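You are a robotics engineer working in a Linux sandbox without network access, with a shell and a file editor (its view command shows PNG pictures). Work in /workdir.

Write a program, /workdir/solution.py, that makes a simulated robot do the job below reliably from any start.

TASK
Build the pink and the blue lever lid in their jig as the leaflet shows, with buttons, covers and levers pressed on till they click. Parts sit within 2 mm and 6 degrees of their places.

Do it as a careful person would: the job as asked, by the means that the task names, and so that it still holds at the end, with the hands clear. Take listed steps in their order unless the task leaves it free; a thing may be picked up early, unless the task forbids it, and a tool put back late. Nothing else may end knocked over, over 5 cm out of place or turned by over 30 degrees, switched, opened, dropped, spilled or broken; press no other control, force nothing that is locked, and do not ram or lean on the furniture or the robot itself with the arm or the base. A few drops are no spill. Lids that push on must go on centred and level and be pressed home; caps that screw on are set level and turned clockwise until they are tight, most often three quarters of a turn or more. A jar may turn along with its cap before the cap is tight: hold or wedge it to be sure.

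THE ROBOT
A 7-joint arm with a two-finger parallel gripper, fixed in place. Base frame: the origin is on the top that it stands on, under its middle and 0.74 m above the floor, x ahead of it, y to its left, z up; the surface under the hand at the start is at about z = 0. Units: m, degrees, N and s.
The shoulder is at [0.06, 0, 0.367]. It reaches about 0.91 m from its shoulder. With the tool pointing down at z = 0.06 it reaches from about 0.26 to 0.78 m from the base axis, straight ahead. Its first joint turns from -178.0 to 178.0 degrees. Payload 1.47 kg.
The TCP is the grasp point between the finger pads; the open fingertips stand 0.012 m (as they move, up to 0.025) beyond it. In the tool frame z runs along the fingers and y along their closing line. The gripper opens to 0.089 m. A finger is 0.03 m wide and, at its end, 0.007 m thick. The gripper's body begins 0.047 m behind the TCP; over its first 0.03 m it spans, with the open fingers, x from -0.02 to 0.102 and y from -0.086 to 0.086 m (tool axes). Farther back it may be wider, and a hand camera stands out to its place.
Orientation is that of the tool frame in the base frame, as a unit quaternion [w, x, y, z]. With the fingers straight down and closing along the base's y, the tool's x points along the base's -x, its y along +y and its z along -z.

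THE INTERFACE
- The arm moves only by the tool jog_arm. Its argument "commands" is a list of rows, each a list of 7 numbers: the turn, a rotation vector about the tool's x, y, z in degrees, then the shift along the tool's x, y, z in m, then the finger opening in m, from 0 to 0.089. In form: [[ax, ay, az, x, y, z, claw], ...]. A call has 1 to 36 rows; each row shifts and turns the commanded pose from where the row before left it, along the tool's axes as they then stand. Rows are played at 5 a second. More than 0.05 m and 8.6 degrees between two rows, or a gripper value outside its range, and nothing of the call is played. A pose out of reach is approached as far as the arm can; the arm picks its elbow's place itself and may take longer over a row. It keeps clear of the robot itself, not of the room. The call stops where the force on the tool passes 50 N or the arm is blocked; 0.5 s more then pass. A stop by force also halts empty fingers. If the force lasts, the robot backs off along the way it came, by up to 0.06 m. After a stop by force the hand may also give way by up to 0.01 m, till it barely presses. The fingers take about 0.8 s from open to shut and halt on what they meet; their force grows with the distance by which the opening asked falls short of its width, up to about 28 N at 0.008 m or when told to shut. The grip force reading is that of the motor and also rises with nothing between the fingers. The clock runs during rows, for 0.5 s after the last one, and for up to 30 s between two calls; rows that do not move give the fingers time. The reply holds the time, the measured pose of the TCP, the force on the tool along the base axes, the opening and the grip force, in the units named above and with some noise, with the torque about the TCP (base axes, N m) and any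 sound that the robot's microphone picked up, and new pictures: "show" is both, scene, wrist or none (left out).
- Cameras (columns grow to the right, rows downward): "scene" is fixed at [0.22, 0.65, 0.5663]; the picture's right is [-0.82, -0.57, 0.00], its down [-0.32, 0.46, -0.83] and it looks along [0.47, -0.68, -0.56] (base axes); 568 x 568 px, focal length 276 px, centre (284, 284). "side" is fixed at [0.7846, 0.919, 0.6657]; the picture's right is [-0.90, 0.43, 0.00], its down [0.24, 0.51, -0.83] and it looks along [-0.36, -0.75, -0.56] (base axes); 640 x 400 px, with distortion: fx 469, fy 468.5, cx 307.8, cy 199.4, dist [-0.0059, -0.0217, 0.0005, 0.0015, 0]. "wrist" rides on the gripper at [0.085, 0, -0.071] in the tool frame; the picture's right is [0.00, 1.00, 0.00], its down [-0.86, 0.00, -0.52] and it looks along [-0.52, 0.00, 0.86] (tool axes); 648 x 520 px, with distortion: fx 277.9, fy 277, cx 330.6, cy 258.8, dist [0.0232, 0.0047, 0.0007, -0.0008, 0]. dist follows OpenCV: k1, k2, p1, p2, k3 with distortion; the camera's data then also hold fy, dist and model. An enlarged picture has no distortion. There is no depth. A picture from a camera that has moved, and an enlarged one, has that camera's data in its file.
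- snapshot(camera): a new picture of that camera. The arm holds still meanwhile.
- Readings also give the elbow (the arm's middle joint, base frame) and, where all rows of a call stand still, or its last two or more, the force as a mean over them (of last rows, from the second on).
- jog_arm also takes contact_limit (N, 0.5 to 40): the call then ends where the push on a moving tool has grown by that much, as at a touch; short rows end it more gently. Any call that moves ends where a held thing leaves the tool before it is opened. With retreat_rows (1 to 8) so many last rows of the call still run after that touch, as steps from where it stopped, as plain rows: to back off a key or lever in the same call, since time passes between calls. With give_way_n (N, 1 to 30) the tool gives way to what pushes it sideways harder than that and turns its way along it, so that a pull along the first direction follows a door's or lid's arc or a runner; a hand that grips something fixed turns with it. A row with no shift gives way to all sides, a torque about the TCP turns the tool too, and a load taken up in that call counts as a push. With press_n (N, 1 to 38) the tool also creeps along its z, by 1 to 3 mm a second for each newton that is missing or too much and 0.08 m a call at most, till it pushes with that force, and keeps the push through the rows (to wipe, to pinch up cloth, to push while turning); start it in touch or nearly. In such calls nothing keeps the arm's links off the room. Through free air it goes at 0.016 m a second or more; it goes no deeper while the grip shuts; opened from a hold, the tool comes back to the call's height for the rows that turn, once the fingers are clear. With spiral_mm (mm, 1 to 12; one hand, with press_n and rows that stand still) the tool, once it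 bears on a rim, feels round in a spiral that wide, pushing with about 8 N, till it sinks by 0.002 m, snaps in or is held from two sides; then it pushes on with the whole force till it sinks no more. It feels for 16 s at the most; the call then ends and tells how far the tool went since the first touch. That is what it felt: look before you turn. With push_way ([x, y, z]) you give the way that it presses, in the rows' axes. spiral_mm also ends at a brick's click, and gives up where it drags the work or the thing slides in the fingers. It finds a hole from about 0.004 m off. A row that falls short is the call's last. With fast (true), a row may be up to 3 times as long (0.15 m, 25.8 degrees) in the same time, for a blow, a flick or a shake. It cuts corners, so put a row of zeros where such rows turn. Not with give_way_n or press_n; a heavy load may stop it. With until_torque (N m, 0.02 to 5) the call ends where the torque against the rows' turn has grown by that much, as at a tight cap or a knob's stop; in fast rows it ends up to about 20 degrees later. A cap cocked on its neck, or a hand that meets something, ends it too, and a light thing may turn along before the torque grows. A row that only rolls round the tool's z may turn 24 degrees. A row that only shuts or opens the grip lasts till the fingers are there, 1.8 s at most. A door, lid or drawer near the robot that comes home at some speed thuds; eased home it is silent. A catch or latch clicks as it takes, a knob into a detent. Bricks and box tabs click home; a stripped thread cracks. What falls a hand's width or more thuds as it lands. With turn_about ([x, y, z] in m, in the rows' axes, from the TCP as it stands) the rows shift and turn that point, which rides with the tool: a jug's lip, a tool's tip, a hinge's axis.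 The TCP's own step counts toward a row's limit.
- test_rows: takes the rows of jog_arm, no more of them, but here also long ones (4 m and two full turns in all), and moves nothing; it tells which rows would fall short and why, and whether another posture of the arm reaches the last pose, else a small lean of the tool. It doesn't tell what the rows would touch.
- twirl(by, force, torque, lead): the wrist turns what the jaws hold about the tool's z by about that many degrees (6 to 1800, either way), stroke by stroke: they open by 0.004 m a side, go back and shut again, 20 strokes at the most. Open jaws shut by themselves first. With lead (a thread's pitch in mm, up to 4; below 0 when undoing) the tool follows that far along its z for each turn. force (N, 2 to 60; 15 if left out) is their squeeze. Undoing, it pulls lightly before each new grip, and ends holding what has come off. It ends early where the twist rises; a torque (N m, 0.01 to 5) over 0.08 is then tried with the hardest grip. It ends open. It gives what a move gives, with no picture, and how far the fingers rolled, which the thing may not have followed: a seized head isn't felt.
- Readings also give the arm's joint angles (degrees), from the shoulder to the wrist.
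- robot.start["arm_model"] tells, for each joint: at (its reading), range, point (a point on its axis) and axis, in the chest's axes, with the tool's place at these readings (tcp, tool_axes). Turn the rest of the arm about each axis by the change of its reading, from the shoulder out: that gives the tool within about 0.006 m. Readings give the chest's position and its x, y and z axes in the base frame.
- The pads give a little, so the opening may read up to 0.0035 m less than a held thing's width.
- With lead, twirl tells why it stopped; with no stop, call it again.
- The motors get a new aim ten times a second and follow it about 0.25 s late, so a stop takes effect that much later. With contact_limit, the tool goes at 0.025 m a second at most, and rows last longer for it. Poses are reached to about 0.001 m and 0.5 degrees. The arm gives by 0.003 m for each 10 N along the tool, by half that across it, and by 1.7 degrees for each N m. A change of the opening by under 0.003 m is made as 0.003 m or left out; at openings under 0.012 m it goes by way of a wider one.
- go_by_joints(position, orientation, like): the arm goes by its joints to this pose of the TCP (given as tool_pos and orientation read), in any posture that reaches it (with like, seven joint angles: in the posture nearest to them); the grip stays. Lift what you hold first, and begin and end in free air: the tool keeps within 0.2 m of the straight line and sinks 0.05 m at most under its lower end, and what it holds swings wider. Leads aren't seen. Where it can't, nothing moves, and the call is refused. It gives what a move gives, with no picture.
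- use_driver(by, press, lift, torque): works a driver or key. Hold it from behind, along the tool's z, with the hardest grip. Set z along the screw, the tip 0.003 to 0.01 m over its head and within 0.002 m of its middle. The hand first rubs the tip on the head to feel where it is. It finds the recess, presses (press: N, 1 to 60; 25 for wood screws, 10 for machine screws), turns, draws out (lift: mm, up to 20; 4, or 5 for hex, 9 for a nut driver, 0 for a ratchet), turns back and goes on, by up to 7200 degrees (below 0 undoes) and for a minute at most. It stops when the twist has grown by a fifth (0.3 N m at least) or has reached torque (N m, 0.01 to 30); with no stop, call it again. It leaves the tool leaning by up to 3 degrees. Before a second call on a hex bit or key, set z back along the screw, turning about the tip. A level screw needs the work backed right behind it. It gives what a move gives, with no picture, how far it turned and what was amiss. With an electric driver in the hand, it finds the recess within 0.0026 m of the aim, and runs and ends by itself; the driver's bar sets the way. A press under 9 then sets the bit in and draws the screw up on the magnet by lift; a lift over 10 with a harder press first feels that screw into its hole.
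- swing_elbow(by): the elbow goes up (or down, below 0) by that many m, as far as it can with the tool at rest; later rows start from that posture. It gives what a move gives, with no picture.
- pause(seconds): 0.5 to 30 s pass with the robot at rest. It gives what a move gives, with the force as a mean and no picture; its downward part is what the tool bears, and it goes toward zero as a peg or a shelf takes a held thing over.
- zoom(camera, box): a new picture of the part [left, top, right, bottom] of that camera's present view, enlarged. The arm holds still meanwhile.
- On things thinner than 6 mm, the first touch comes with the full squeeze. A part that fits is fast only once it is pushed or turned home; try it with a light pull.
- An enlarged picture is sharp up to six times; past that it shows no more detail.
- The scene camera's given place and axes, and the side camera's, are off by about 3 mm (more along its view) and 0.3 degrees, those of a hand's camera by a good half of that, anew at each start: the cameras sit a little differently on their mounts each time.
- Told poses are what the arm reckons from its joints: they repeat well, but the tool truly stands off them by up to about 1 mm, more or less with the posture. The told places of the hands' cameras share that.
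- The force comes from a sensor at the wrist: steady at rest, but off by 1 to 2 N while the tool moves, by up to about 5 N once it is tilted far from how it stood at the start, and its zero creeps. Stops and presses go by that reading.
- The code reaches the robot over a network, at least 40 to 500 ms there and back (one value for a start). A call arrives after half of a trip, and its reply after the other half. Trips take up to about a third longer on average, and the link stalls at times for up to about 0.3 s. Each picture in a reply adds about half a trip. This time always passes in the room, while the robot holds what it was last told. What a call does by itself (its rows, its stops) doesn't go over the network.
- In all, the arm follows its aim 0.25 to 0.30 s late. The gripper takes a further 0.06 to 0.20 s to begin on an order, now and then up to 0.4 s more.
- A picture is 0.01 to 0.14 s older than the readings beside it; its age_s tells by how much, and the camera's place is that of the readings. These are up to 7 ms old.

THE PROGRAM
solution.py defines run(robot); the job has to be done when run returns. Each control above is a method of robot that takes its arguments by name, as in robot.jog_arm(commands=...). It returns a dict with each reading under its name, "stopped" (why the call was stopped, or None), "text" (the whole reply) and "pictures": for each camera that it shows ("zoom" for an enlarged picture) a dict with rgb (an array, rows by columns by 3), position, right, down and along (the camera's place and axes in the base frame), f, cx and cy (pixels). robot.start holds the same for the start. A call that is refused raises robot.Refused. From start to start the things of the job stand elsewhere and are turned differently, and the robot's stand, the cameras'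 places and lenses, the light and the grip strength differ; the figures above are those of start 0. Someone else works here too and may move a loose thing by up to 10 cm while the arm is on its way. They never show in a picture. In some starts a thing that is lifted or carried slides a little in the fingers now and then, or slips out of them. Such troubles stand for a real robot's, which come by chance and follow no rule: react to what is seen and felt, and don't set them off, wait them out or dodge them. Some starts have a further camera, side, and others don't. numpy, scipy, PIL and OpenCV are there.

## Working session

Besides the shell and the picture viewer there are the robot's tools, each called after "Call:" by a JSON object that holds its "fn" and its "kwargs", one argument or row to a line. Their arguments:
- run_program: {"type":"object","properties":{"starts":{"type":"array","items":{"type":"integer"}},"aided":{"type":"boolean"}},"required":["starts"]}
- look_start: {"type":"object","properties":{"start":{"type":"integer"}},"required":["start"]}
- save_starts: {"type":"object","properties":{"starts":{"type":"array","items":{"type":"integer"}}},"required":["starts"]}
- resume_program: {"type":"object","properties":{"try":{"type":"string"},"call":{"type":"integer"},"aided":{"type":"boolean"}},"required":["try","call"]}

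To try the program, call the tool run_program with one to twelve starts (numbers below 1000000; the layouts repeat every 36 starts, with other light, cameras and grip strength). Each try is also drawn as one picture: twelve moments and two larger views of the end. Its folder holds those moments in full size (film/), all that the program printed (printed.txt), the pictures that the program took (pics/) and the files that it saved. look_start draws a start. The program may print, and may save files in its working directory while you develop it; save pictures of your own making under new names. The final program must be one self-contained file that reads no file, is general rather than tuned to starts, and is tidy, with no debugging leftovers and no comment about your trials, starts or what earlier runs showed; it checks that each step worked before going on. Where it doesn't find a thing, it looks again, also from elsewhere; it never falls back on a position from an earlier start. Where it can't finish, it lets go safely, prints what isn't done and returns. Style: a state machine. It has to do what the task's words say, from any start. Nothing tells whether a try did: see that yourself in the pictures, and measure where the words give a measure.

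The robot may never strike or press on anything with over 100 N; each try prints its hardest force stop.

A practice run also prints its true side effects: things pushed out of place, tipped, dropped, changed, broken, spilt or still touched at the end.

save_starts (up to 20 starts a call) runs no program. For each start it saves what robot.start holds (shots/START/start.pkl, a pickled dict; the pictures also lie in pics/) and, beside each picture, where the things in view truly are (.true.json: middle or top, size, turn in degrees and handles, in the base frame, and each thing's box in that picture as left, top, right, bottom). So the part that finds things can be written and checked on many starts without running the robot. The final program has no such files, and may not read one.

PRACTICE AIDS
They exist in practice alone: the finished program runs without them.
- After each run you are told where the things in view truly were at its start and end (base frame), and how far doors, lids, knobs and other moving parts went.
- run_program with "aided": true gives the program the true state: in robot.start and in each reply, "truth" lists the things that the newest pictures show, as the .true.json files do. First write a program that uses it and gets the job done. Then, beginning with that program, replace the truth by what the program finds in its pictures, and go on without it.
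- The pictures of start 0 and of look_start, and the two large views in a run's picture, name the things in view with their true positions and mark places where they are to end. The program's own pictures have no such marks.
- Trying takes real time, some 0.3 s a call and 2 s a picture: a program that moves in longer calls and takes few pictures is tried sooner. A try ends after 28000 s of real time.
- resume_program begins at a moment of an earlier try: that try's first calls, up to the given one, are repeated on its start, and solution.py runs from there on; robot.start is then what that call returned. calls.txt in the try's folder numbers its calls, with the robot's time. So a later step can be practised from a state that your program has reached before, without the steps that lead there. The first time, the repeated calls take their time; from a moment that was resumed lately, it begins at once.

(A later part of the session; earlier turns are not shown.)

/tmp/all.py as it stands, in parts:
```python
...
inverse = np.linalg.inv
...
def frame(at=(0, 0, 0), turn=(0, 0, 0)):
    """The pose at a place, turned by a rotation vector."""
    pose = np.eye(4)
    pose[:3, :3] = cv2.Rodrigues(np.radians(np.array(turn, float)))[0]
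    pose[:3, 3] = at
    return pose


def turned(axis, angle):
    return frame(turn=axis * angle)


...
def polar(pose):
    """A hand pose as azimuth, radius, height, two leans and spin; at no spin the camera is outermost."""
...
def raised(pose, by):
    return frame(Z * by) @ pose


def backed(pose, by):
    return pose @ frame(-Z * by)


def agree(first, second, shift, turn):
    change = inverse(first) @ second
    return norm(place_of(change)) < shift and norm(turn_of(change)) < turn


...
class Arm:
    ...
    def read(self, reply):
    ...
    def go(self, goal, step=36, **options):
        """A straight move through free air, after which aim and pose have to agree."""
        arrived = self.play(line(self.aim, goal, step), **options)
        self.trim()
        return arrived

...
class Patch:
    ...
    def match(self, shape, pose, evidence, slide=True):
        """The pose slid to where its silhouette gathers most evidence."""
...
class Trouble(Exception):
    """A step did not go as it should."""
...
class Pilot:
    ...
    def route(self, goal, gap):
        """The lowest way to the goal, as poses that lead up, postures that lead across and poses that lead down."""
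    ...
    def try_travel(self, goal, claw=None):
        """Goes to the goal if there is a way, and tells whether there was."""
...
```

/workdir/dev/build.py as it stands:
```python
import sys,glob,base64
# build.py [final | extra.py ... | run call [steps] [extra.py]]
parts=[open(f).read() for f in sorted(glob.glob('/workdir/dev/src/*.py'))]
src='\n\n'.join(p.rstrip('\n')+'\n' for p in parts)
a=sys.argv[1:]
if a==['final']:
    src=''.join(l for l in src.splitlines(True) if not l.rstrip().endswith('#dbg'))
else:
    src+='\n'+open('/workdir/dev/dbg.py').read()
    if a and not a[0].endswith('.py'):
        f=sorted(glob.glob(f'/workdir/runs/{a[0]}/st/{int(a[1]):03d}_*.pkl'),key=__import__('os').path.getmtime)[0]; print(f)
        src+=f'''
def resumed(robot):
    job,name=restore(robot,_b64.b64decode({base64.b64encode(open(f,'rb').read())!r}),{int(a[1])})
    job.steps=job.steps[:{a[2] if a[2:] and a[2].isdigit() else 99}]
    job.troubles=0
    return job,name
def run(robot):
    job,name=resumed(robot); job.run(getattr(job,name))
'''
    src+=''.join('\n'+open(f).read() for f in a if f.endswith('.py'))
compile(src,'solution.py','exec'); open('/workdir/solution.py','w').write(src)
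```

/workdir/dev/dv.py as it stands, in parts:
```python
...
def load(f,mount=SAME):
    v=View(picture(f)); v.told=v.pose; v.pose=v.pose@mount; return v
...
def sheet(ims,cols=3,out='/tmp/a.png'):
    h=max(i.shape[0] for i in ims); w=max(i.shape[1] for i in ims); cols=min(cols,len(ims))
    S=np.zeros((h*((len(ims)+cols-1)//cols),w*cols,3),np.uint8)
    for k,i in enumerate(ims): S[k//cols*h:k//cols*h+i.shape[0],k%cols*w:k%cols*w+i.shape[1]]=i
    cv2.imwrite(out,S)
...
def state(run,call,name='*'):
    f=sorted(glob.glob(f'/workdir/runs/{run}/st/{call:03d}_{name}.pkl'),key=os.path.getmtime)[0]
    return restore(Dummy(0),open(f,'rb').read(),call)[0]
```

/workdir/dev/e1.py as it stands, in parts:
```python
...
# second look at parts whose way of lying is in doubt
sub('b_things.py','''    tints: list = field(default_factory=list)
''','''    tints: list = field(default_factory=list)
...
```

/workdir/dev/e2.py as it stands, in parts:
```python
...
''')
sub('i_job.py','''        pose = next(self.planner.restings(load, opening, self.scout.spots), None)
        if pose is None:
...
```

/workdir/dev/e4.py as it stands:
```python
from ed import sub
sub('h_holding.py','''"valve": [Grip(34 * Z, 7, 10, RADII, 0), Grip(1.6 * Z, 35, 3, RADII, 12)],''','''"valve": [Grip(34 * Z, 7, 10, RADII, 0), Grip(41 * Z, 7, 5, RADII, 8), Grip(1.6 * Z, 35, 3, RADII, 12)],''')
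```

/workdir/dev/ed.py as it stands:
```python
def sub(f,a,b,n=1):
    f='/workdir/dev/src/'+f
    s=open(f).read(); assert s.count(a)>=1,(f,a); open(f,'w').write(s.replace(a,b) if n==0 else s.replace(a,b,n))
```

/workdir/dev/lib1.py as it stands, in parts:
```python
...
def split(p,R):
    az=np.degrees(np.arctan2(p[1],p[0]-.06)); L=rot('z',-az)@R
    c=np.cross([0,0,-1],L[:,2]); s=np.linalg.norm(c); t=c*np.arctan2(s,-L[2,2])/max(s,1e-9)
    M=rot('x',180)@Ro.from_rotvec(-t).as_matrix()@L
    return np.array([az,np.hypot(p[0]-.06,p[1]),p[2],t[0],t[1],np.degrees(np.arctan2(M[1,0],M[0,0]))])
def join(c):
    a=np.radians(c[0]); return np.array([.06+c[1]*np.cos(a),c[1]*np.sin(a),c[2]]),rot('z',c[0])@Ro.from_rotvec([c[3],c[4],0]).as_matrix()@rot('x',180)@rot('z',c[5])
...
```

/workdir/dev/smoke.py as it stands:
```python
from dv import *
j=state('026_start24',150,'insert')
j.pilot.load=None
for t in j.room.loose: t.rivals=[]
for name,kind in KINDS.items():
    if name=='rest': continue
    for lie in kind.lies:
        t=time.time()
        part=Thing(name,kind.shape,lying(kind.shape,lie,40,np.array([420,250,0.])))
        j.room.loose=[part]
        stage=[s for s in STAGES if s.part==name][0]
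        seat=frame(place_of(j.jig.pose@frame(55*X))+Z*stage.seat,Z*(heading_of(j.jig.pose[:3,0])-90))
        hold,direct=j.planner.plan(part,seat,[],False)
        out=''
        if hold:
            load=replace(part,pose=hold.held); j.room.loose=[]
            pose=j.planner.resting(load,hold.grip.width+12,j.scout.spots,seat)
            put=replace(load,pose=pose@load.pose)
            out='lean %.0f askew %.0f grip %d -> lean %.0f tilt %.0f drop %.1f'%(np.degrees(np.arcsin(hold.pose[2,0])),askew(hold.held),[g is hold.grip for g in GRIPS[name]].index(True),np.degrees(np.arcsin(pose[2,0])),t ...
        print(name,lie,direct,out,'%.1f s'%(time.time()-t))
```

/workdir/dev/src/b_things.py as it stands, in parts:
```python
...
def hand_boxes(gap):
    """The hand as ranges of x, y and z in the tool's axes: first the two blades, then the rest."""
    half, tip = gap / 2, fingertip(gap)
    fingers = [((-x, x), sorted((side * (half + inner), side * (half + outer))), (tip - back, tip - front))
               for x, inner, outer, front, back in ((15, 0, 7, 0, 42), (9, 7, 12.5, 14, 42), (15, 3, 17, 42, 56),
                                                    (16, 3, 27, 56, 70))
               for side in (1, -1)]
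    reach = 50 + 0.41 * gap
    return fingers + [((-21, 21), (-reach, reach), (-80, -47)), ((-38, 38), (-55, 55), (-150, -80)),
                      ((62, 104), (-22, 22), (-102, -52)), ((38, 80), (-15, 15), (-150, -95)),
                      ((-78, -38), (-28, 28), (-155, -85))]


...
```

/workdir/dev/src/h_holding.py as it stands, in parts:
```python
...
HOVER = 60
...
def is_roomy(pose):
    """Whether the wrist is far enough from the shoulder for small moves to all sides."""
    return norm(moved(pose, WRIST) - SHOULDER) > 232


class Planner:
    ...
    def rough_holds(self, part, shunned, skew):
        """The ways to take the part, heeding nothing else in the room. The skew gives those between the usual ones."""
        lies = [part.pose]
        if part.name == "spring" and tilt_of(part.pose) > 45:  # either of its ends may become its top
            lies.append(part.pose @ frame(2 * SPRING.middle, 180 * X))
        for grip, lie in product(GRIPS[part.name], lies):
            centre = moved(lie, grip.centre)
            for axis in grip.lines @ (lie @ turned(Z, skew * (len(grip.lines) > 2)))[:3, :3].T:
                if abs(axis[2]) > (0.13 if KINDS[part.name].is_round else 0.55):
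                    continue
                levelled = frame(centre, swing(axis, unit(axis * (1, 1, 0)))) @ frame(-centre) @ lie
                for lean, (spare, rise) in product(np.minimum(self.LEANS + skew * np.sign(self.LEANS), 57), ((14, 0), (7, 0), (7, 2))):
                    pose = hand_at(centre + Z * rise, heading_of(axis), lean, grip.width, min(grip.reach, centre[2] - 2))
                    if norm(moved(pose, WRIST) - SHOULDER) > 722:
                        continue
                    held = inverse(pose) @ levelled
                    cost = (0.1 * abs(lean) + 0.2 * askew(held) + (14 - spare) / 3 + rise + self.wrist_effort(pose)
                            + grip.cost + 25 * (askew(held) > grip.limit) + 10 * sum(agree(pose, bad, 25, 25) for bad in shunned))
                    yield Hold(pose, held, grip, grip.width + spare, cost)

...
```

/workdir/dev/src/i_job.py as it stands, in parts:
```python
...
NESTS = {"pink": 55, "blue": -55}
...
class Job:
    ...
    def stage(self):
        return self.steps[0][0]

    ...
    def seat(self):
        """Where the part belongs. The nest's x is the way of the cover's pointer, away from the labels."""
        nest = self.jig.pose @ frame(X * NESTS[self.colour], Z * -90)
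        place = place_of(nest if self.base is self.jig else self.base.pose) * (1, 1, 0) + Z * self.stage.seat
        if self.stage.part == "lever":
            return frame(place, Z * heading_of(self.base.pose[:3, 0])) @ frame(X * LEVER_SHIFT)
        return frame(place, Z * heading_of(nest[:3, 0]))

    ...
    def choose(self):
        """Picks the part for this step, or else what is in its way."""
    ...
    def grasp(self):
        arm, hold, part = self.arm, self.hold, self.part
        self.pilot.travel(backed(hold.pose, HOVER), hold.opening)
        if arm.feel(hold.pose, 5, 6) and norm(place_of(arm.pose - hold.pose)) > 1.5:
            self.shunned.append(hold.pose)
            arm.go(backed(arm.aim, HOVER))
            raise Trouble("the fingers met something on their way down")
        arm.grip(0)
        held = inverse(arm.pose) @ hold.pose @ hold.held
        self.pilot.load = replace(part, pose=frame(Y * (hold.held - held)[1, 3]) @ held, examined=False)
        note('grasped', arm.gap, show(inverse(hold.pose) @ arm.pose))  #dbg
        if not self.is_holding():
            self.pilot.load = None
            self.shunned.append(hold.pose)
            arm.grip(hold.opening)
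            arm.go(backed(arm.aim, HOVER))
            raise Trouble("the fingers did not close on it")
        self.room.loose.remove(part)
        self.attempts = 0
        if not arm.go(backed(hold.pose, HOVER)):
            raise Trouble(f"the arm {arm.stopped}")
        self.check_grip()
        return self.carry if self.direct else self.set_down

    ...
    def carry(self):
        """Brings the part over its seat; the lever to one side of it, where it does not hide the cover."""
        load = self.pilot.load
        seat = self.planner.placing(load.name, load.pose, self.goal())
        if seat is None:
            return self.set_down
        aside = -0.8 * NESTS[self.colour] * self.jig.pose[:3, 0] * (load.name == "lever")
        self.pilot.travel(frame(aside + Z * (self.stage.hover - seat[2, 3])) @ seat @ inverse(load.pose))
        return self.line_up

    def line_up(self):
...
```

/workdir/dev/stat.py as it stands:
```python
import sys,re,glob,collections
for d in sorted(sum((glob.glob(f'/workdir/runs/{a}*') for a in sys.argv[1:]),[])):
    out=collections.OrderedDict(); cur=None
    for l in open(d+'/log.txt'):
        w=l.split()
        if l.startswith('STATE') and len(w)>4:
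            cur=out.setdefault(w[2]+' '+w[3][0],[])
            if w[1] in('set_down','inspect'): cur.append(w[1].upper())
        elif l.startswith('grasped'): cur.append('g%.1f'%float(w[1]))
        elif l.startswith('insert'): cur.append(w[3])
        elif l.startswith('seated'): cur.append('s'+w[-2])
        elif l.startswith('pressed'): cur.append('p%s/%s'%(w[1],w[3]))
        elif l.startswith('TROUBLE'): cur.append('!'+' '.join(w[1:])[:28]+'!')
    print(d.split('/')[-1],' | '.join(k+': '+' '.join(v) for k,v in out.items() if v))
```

View /tmp/a.png

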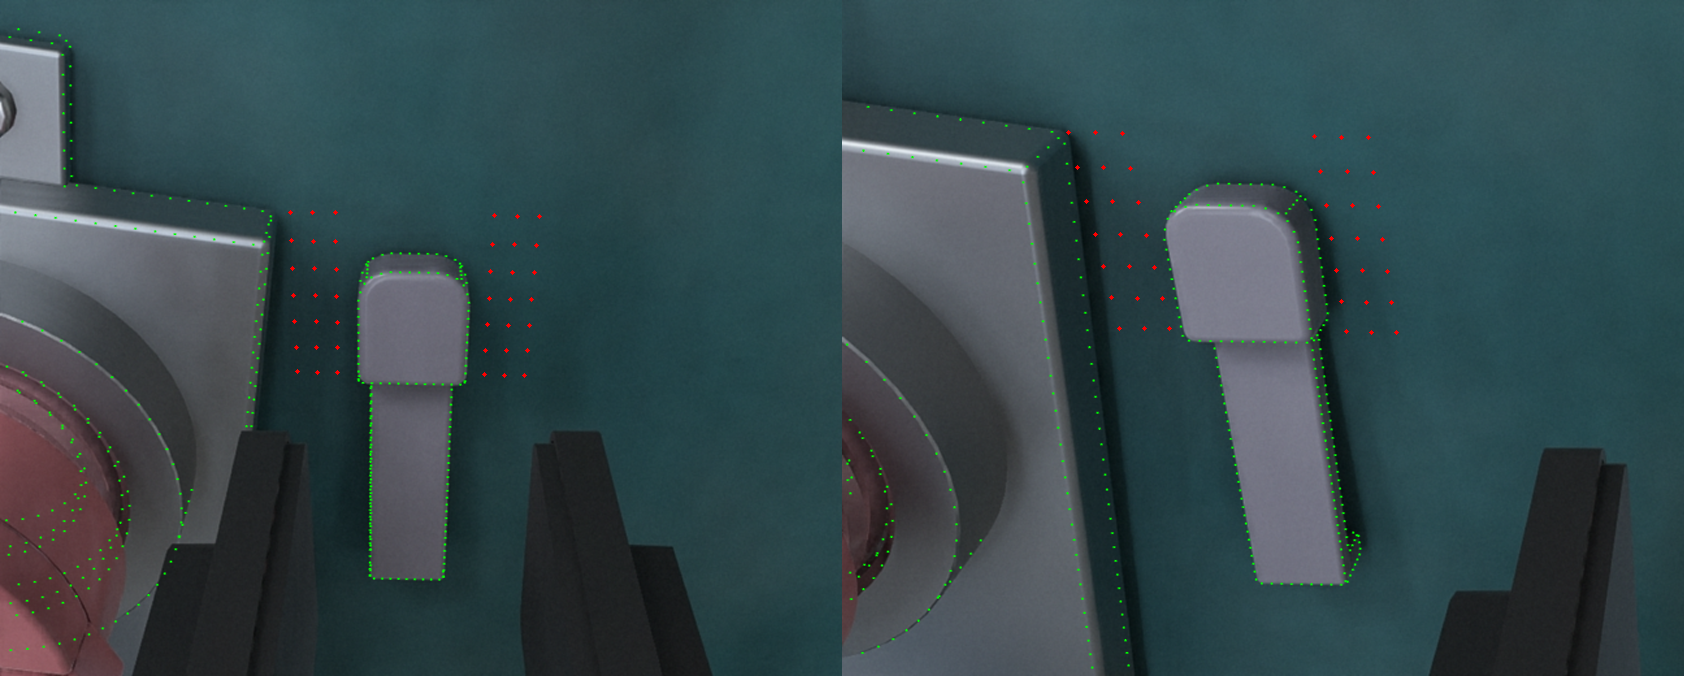

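```bash
cd /workdir/dev; cat > tt.py <<'E'
import glob,re,numpy as np
for d in sorted(glob.glob('/workdir/runs/02*')):
    try: L=open(d+'/log.txt').read().split('\n')
    except: continue
    st=''; prev=None
    for l in L:
        if l.startswith('STATE'): st=' '.join(l.split()[1:4])
        m=re.match(r'   t([\d.]+) \[([^]]*)\] J \[([^]]*)\] F \[([^]]*)\] g([\d.]+)(.*)',l)
        if m:
            p=np.array(m.group(2).split(),float); J=np.array(m.group(3).split(),float)
            if prev is not None and st.startswith('grasp') and p[2]<prev[0][2]-25 and (J[5]<4 or 'stopped' in l): print(d[-11:],st,p[[1,2]],'J6 %d->%d'%(prev[1][5],J[5]),'J5 %d->%d'%(prev[1][4],J[4]),'STOP' if 'stopped' in l else '')
            prev=p,J
E
python3 tt.py; sed -n '472,476p' ../runs/028_start23/calls.txt
```

```text
/022_start5 grasp seal pink [278.6  29.3] J6 11->-4 J5 0->-1 
/023_start1 grasp seal blue [287.6  29.2] J6 12->-3 J5 0->1 
/023_start1 grasp lever blue [386.8  36.6] J6 -37->-43 J5 -2->-1 
/023_start3 grasp spring pink [222.8  30.9] J6 9->-12 J5 3->-5 
/023_start6 grasp spring blue [340.7  30.3] J6 15->3 J5 1->3 
/023_start6 grasp lever blue [294.1  28. ] J6 12->-2 J5 0->1 
/023_start7 grasp spring pink [324.9  30.7] J6 14->2 J5 2->4 
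/023_start7 grasp button pink [310.9  27. ] J6 13->0 J5 1->2 
/024_start1 grasp seal blue [287.2  28.7] J6 12->-3 J5 0->3 
024_start10 grasp valve blue [273.7  48.5] J6 16->0 J5 -2->2 
024_start10 grasp seal blue [326.   28.3] J6 14->1 J5 0->0 
024_start10 grasp stopper blue [318.6  34.1] J6 15->2 J5 2->-3 
024_start10 grasp spring blue [302.6  30.6] J6 13->-1 J5 -1->-4 
024_start10 grasp button blue [301.9  27.2] J6 12->-2 J5 0->-1 
024_start11 grasp seal pink [285.1  29.9] J6 11->-3 J5 1->9 
024_start11 grasp stopper blue [327.1  34.6] J6 15->3 J5 0->0 
024_start11 grasp spring blue [305.   31.5] J6 12->-1 J5 1->3 
024_start11 grasp button pink [261.4  26.6] J6 9->-7 J5 0->-1 
024_start11 grasp lever blue [324.9  27.9] J6 14->2 J5 4->9 
024_start12 grasp seal pink [244.3  29.3] J6 9->-9 J5 0->0 
024_start12 grasp stopper blue [306.  34.] J6 14->0 J5 1->4 
024_start12 grasp spring pink [307.3  30.1] J6 13->0 J5 -1->-4 
024_start12 grasp cover blue [293.5  30.8] J6 12->-2 J5 2->1 
024_start12 grasp lever blue [336.   27.8] J6 15->3 J5 2->2 
/024_start8 grasp valve pink [222.7  48.5] J6 16->-6 J5 -2->-2 
/024_start8 grasp spring pink [320.9  30.4] J6 14->1 J5 -1->-3 
/024_start8 grasp lever blue [290.4  26.8] J6 11->-3 J5 0->1 
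025_start13 grasp valve blue [222.9  48.4] J6 16->-6 J5 4->2 
025_start13 grasp seal pink [328.6  29.2] J6 14->2 J5 1->2 
025_start13 grasp stopper blue [289.  34.] J6 13->-2 J5 1->0 
025_start13 grasp stopper blue [295.6  34.2] J6 13->-1 J5 0->-3 
025_start13 grasp button pink [340.6  27.9] J6 15->3 J5 4->8 
025_start13 grasp lever blue [249.9  27.5] J6 9->-8 J5 0->2 
025_start15 grasp spring pink [315.  31.] J6 13->0 J5 0->0 
025_start15 grasp spring blue [257.3  31.4] J6 10->-7 J5 0->3 
025_start15 grasp button pink [252.   27.6] J6 9->-8 J5 0->-3 
025_start16 grasp valve pink [307.9  47.9] J6 18->3 J5 0->-2 
025_start16 grasp seal blue [270.7  28.5] J6 10->-6 J5 1->7 
025_start16 grasp seal blue [311.   28.8] J6 13->0 J5 2->5 
025_start16 grasp spring pink [219.8  30.7] J6 9->-12 J5 -1->-1 
025_start16 grasp button blue [246.3  27.3] J6 9->-9 J5 0->0 
025_start16 grasp cover blue [260.5  30.4] J6 10->-7 J5 0->1 
025_start16 grasp lever blue [329.9  27.6] J6 14->2 J5 0->-1 
025_start17 grasp button pink [333.9  26.9] J6 14->3 J5 6->12 
025_start17 grasp cover blue [292.8  30.9] J6 12->-2 J5 2->2 
026_start18 grasp cover blue [299.4  31.1] J6 13->-1 J5 1->4 
026_start19 grasp valve pink [273.1  48.3] J6 16->0 J5 0->0 
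026_start19 grasp seal pink [233.1  29.2] J6 8->-11 J5 0->1 
026_start19 grasp spring pink [309.1  30.5] J6 13->0 J5 6->16 
026_start19 grasp button blue [313.3  27.5] J6 13->0 J5 1->4 
026_start19 grasp lever blue [301.   27.8] J6 12->-2 J5 1->4 
026_start20 grasp valve pink [260.1  48.5] J6 16->-2 J5 0->0 
026_start20 grasp stopper pink [229.  34.] J6 10->-10 J5 2->2 
026_start20 grasp spring pink [218.6  30.5] J6 9->-13 J5 -13->28 
026_start20 grasp spring blue [308.1  33.8] J6 -14->-35 J5 -67->-53 
026_start23 grasp valve pink [248.7  48.7] J6 16->-3 J5 0->1 
026_start23 grasp seal pink [274.3  28.7] J6 11->-5 J5 0->2 
026_start23 grasp stopper blue [327.4  34.2] J6 15->3 J5 0->-1 
026_start23 grasp cover blue [232.9  30.6] J6 9->-11 J5 0->0 
026_start24 grasp valve pink [304.   48.7] J6 17->3 J5 0->5 
026_start24 grasp seal blue [311.2  28.5] J6 13->0 J5 0->-1 
026_start24 grasp seal blue [312.3  28.7] J6 13->0 J5 -1->-4 
026_start24 grasp spring blue [277.2  31. ] J6 11->-4 J5 0->5 
026_start24 grasp button pink [316.6  26.8] J6 13->0 J5 0->2 
026_start24 grasp lever blue [336.   27.7] J6 14->3 J5 0->1 
026_start25 grasp seal blue [293.8  29.5] J6 12->-2 J5 3->14 
026_start25 grasp stopper blue [332.3  34.2] J6 15->3 J5 1->2 
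026_start26 grasp button blue [254.6  27.4] J6 9->-8 J5 0->3 
026_start26 grasp cover blue [326.3  30.9] J6 14->2 J5 0->1 
027_start20 grasp valve pink [260.1  48.5] J6 16->-2 J5 0->0 
027_start20 grasp stopper pink [229.5  34.6] J6 10->-10 J5 1->-2 
027_start23 grasp valve pink [248.5  48.7] J6 16->-3 J5 0->-2 
027_start23 grasp seal pink [273.8  29.2] J6 11->-5 J5 0->0 
027_start23 grasp stopper blue [326.7  34.7] J6 15->3 J5 1->1 
027_start25 grasp seal blue [294.   29.6] J6 12->-2 J5 4->14 
028_start22 grasp spring pink [283.9  30.7] J6 12->-3 J5 2->13 
028_start22 grasp lever blue [262.   27.8] J6 9->-7 J5 0->-1 
028_start23 grasp valve pink [248.7  48.3] J6 16->-4 J5 0->1 
028_start23 grasp seal pink [275.   29.3] J6 11->-5 J5 1->3 
028_start23 grasp stopper blue [327.5  34.7] J6 15->3 J5 -1->-1 
028_start23 grasp cover blue [232.8  31. ] J6 9->-10 J5 0->6 
028_start23 grasp lever pink [321.6  30.5] J6 13->2 J5 0->-2 STOP
028_start23 grasp lever pink [322.   30.2] J6 13->1 J5 0->1 STOP
028_start23 grasp lever pink [322.1  29.7] J6 13->1 J5 1->3 STOP
028_start23 grasp lever pink [321.   30.3] J6 13->1 J5 -2->-1 STOP
472 851.9 s jog_arm
473 853.1 s jog_arm
474 856.7 s jog_arm
475 857.9 s jog_arm
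476 859.1 s pause
```

```bash
cd /workdir/dev; cat > e5.py <<'E'
from ed import sub
sub('b_things.py','(16, 3, 27, 56, 70))','(17, 3, 32, 55, 72))')
sub('h_holding.py','+ 10 * sum(agree(pose, bad, 25, 25) for bad in shunned))','+ 14 * sum(agree(pose, bad, 25, 25) for bad in shunned))')
sub('i_job.py','''            self.shunned.append(hold.pose)
            arm.go(backed(arm.aim, HOVER))
            raise Trouble("the fingers met''','''            self.shunned += [hold.pose, hold.pose @ turned(Z, 180)]
            arm.go(backed(arm.aim, HOVER))
            raise Trouble("the fingers met''')
sub('i_job.py','''        aside = -0.8 * NESTS[self.colour] * self.jig.pose[:3, 0] * (load.name == "lever")
        self.pilot.travel(frame(aside + Z * (self.stage.hover - seat[2, 3])) @ seat @ inverse(load.pose))
        return self.line_up
''','''        hover = raised(seat @ inverse(load.pose), self.stage.hover - seat[2, 3])
        inward = -np.sign(NESTS[self.colour]) * self.jig.pose[:3, 0]
        poses = [frame(inward * aside) @ hover for aside in ((44, -44, 0) if load.name == "lever" else (0,))]
        if not any(is_roomy(pose) and self.pilot.try_travel(pose) for pose in poses):
            self.pilot.travel(hover)
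        return self.line_up
''')
E
python3 e5.py; python3 smoke.py | wc -l; cat > tt.py <<'E'
from dv import *
j=state('028_start23',543,'carry')
def travel(goal,claw=None):
    r=j.pilot.route(goal,18); print('travel',polar(goal),np.round(r[1]))
j.pilot.travel=travel
j.carry()
j=state('028_start23',463,'choose'); j.choose()
E
python3 tt.py; python3 build.py
```

```text
19
travel [ 28.7 278.7 111.1   4.5   1.3 106. ] [[  28.   -4.    1.  166.   14.   20. -119.]]
plan lever [ 362.8   25.6   -1.2   -2.4   -1.3 -126.3] [  8.3 321.5  31.1 -19.9  19.7  45.4] open 24.8 cost 12.1 False
```

Call:
{"fn": "run_program", "kwargs": {
  "starts": [23,25,20]
}}

```text
start 23: the program ran to its end; ended at 1146 s after 616 calls; force stops 0; side effects: none; picture: runs/029_start23/film.png
truly, at the start (base frame, m): lid valve middle [0.505, 0.128, 0.023], turned 26.0 degrees; valve seal middle [0.416, 0.317, 0.006], turned 9.0 degrees; lid stopper middle [0.414, 0.197, 0.012], turned -63.0 degrees; valve spring middle [0.594, 0.085, 0.008], turned -151.0 degrees; lid valve middle [0.3, -0.065, 0.023], turned -110.0 degrees; valve seal middle [0.286, -0.156, 0.006], turned -88.0 degrees; lid stopper middle [0.385, -0.038, 0.012], turned -59.0 degrees; valve spring middle [0.243, -0.099, 0.008], turned 173.0 degrees; valve button middle [0.632, 0.227, 0.006], turned -70.0 degrees; lid cover middle [0.449, 0.018, 0.014], turned -132.0 degrees; lid lever middle [0.361, 0.025, 0.005], turned -127.0 degrees; valve button middle [0.21, -0.375, 0.006], turned 122.0 degrees; lid cover middle [0.184, -0.196, 0.014], turned 69.0 degrees; lid lever middle [0.169, -0.11, 0.005], turned -121.0 degrees; leaflet middle [0.492, -0.172, 0.133], turned -136.0 degrees
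truly, at the end (base frame, m): lid valve middle [0.227, -0.007, 0.035], turned -9.0 degrees; valve seal middle [0.227, -0.007, 0.022], turned -35.0 degrees; lid stopper middle [0.304, 0.071, 0.032], turned -81.0 degrees; valve spring middle [0.226, -0.007, 0.041], turned -159.0 degrees; lid valve middle [0.304, 0.071, 0.035], turned -79.0 degrees; valve seal middle [0.304, 0.071, 0.022], turned -37.0 degrees; lid stopper middle [0.226, -0.007, 0.032], turned -57.0 degrees; valve spring middle [0.304, 0.072, 0.041], turned -143.0 degrees; valve button middle [0.227, -0.007, 0.056], turned -73.0 degrees; lid cover middle [0.305, 0.07, 0.052], turned -45.0 degrees; lid lever middle [0.29, 0.085, 0.063], turned -45.0 degrees; valve button middle [0.304, 0.071, 0.056], turned -154.0 degrees; lid cover middle [0.228, -0.008, 0.052], turned -45.0 degrees; lid lever middle [0.212, 0.007, 0.063], turned -44.0 degrees; leaflet middle [0.492, -0.172, 0.133], turned -136.0 degrees
Both lids are built.

start 25: the program ran to its end; ended at 782 s after 440 calls; force stops 0; side effects: none; picture: runs/029_start25/film.png
truly, at the start (base frame, m): lid valve middle [0.543, 0.263, 0.023], turned -163.0 degrees; valve seal middle [0.514, 0.005, 0.006], turned 139.0 degrees; lid stopper middle [0.432, -0.11, 0.012], turned -120.0 degrees; valve spring middle [0.833, 0.085, 0.008], turned -44.0 degrees; lid valve middle [0.228, 0.013, 0.023], turned 55.0 degrees; valve seal middle [0.28, -0.196, 0.006], turned 50.0 degrees; lid stopper middle [0.355, -0.152, 0.012], turned -68.0 degrees; valve spring middle [0.355, -0.234, 0.008], turned 3.0 degrees; valve button middle [0.507, -0.05, 0.006], turned 78.0 degrees; lid cover middle [0.491, 0.174, 0.014], turned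 -128.0 degrees; lid lever middle [0.488, 0.044, 0.006], turned 133.0 degrees; valve button middle [0.228, -0.054, 0.006], turned -4.0 degrees; lid cover middle [0.206, -0.219, 0.014], turned 49.0 degrees; lid lever middle [0.245, -0.391, 0.005], turned 137.0 degrees; leaflet middle [0.605, -0.218, 0.133], turned -135.0 degrees
truly, at the end (base frame, m): lid valve middle [0.332, -0.043, 0.035], turned 158.0 degrees; valve seal middle [0.41, 0.036, 0.022], turned 144.0 degrees; lid stopper middle [0.41, 0.036, 0.032], turned -94.0 degrees; valve spring middle [0.332, -0.042, 0.041], turned -109.0 degrees; lid valve middle [0.41, 0.036, 0.035], turned 60.0 degrees; valve seal middle [0.332, -0.043, 0.022], turned 81.0 degrees; lid stopper middle [0.332, -0.042, 0.032], turned -55.0 degrees; valve button middle [0.41, 0.036, 0.056], turned 94.0 degrees; lid cover middle [0.412, 0.035, 0.052], turned -44.0 degrees; lid lever middle [0.396, 0.05, 0.063], turned -44.0 degrees; valve button middle [0.332, -0.043, 0.056], turned 11.0 degrees; lid cover middle [0.333, -0.044, 0.052], turned -45.0 degrees; lid lever middle [0.318, -0.029, 0.063], turned -45.0 degrees; leaflet middle [0.605, -0.218, 0.133], turned -135.0 degrees
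Both lids are built.

start 20: the program ran to its end; ended at 796 s after 533 calls; force stops 0; side effects: none; picture: runs/029_start20/film.png
truly, at the start (base frame, m): lid valve middle [0.749, 0.262, 0.023], turned -123.0 degrees; valve seal middle [0.455, 0.161, 0.006], turned -52.0 degrees; lid stopper middle [0.198, 0.183, 0.012], turned 169.0 degrees; valve spring middle [0.373, 0.322, 0.008], turned 35.0 degrees; lid valve middle [0.273, -0.148, 0.023], turned -75.0 degrees; valve seal middle [0.138, -0.169, 0.006], turned 28.0 degrees; lid stopper middle [0.372, -0.03, 0.012], turned -57.0 degrees; valve spring middle [0.257, -0.091, 0.008], turned 113.0 degrees; valve button middle [0.534, 0.089, 0.006], turned 165.0 degrees; lid cover middle [0.504, 0.386, 0.014], turned 13.0 degrees; lid lever middle [0.671, 0.132, 0.005], turned -168.0 degrees; valve button middle [0.295, -0.274, 0.006], turned -118.0 degrees; lid cover middle [0.134, -0.344, 0.014], turned -2.0 degrees; lid lever middle [0.19, -0.266, 0.006], turned 142.0 degrees; leaflet middle [0.519, -0.142, 0.133], turned -133.0 degrees
truly, at the end (base frame, m): lid valve middle [0.262, 0.028, 0.035], turned -76.0 degrees; valve seal middle [0.34, 0.107, 0.022], turned -63.0 degrees; lid stopper middle [0.34, 0.107, 0.032], turned 135.0 degrees; valve spring middle [0.262, 0.028, 0.041], turned -52.0 degrees; lid valve middle [0.34, 0.107, 0.035], turned -27.0 degrees; valve seal middle [0.262, 0.028, 0.022], turned 103.0 degrees; lid stopper middle [0.262, 0.028, 0.032], turned -32.0 degrees; valve spring middle [0.34, 0.107, 0.041], turned 161.0 degrees; valve button middle [0.34, 0.107, 0.056], turned 166.0 degrees; lid cover middle [0.342, 0.105, 0.052], turned -46.0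 degrees; lid lever middle [0.327, 0.121, 0.063], turned -46.0 degrees; valve button middle [0.262, 0.028, 0.056], turned -33.0 degrees; lid cover middle [0.264, 0.027, 0.052], turned -44.0 degrees; lid lever middle [0.248, 0.042, 0.063], turned -44.0 degrees; leaflet middle [0.519, -0.142, 0.133], turned -133.0 degrees
lever of the pink lid: the arm the held thing left the tool; the commanded pose is now the measured one
Both lids are built.
```

```bash
cd /workdir/dev; python3 stat.py 029; cat > tt.py <<'E'
from dv import *
import re
ims=[]; n=None; st=None
for l in open('/workdir/runs/029_start25/log.txt'):
    if l.startswith('STATE'): st=l.split()[1:4]
    if l.startswith('   view') and st[0]=='release' and st[1] in('spring','button'):
        ims.append(cv2.resize(cv2.imread('/workdir/runs/029_start25/v%03d.png'%int(l.split()[1])),None,fx=.5,fy=.5))
sheet(ims,4)
E
python3 tt.py
```

```text
029_start20 valve p: g6.8 11.9 s0.67 | valve b: g6.8 12.2 s0.69 | seal p: g12.5 17.0 s0.60 | seal b: g14.0 16.4 s0.59 | stopper p: g49.9 19.8 s0.57 | stopper b: g50.7 19.5 s0.56 | spring p: g12.7 39.3 s0.57 | spring b: g12.7 39.2 s0.57 | button p: g14.0 51.5 s0.64 p1/23.8 | button b: g14.0 51.0 s0.71 p1/22.0 | cover p: g60.1 39.2 s0.59 p1/22.1 | cover b: g60.1 40.2 s0.55 p1/15.8 | lever p: g17.9 !the arm the held thing left ! g3.9 SET_DOWN g3.9 SET_DOWN g17.9 62.4 s0.48 p1/20.0 | lever b: g17.9 SET_DOWN g17.9 61.3 s0.60 p1/29.4
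029_start23 valve p: g6.8 12.4 s0.67 | valve b: g6.8 SET_DOWN g6.8 12.1 s0.64 | seal p: g14.0 16.7 s0.66 | seal b: g12.4 SET_DOWN g12.4 16.0 s0.56 | stopper p: g50.8 19.4 s0.60 | stopper b: g50.8 SET_DOWN g50.0 19.4 s0.62 | spring p: g12.8 39.0 s0.48 | spring b: g12.8 SET_DOWN g12.8 39.1 s0.45 | button p: g14.0 51.0 s0.71 p1/23.7 | button b: g14.0 SET_DOWN g14.0 51.5 s0.73 p1/23.5 | cover p: g59.9 39.5 s0.56 p1/0.0 | cover b: g59.9 SET_DOWN g59.6 39.9 s0.57 p1/16.7 | lever p: g18.0 SET_DOWN g18.0 62.1 s0.47 p1/23.6 | lever b: g66.4 SET_DOWN g18.0 61.5 s0.61 p1/27.8
029_start25 valve p: g6.8 11.8 s0.64 | valve b: g6.8 12.1 s0.63 | seal p: g13.6 16.5 s0.56 | seal b: g13.6 16.1 s0.57 | stopper p: g50.7 19.5 s0.49 | stopper b: g50.0 19.9 s0.45 | spring p: g12.9 39.3 s0.50 | spring b: g12.2 SET_DOWN g12.2 38.4 s0.45 | button p: g13.9 51.0 s0.57 p1/18.0 | button b: g13.9 50.9 s0.65 p1/18.5 | cover p: g59.5 39.3 s0.55 p1/25.4 | cover b: g59.5 39.3 s0.53 p1/16.8 | lever p: g18.0 75.4 62.6 s0.49 p1/17.6 | lever b: g18.0 62.6 s0.50 p1/19.3
```

View /tmp/a.png

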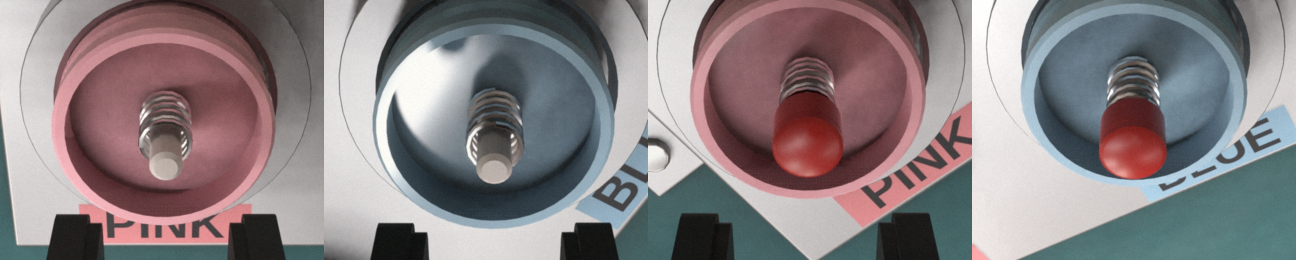

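```bash
cd /workdir/dev; wc -l src/*.py; python3 build.py; python3 smoke.py | wc -l; ls /workdir/runs | tail -5
```

```text
  209 src/a_geometry.py
  123 src/b_things.py
  231 src/c_vision.py
  218 src/d_arm.py
  214 src/e_finding.py
  148 src/f_moving.py
  139 src/g_scouting.py
  189 src/h_holding.py
  411 src/i_job.py
 1882 total
19
028_start22
028_start23
029_start20
029_start23
029_start25
```

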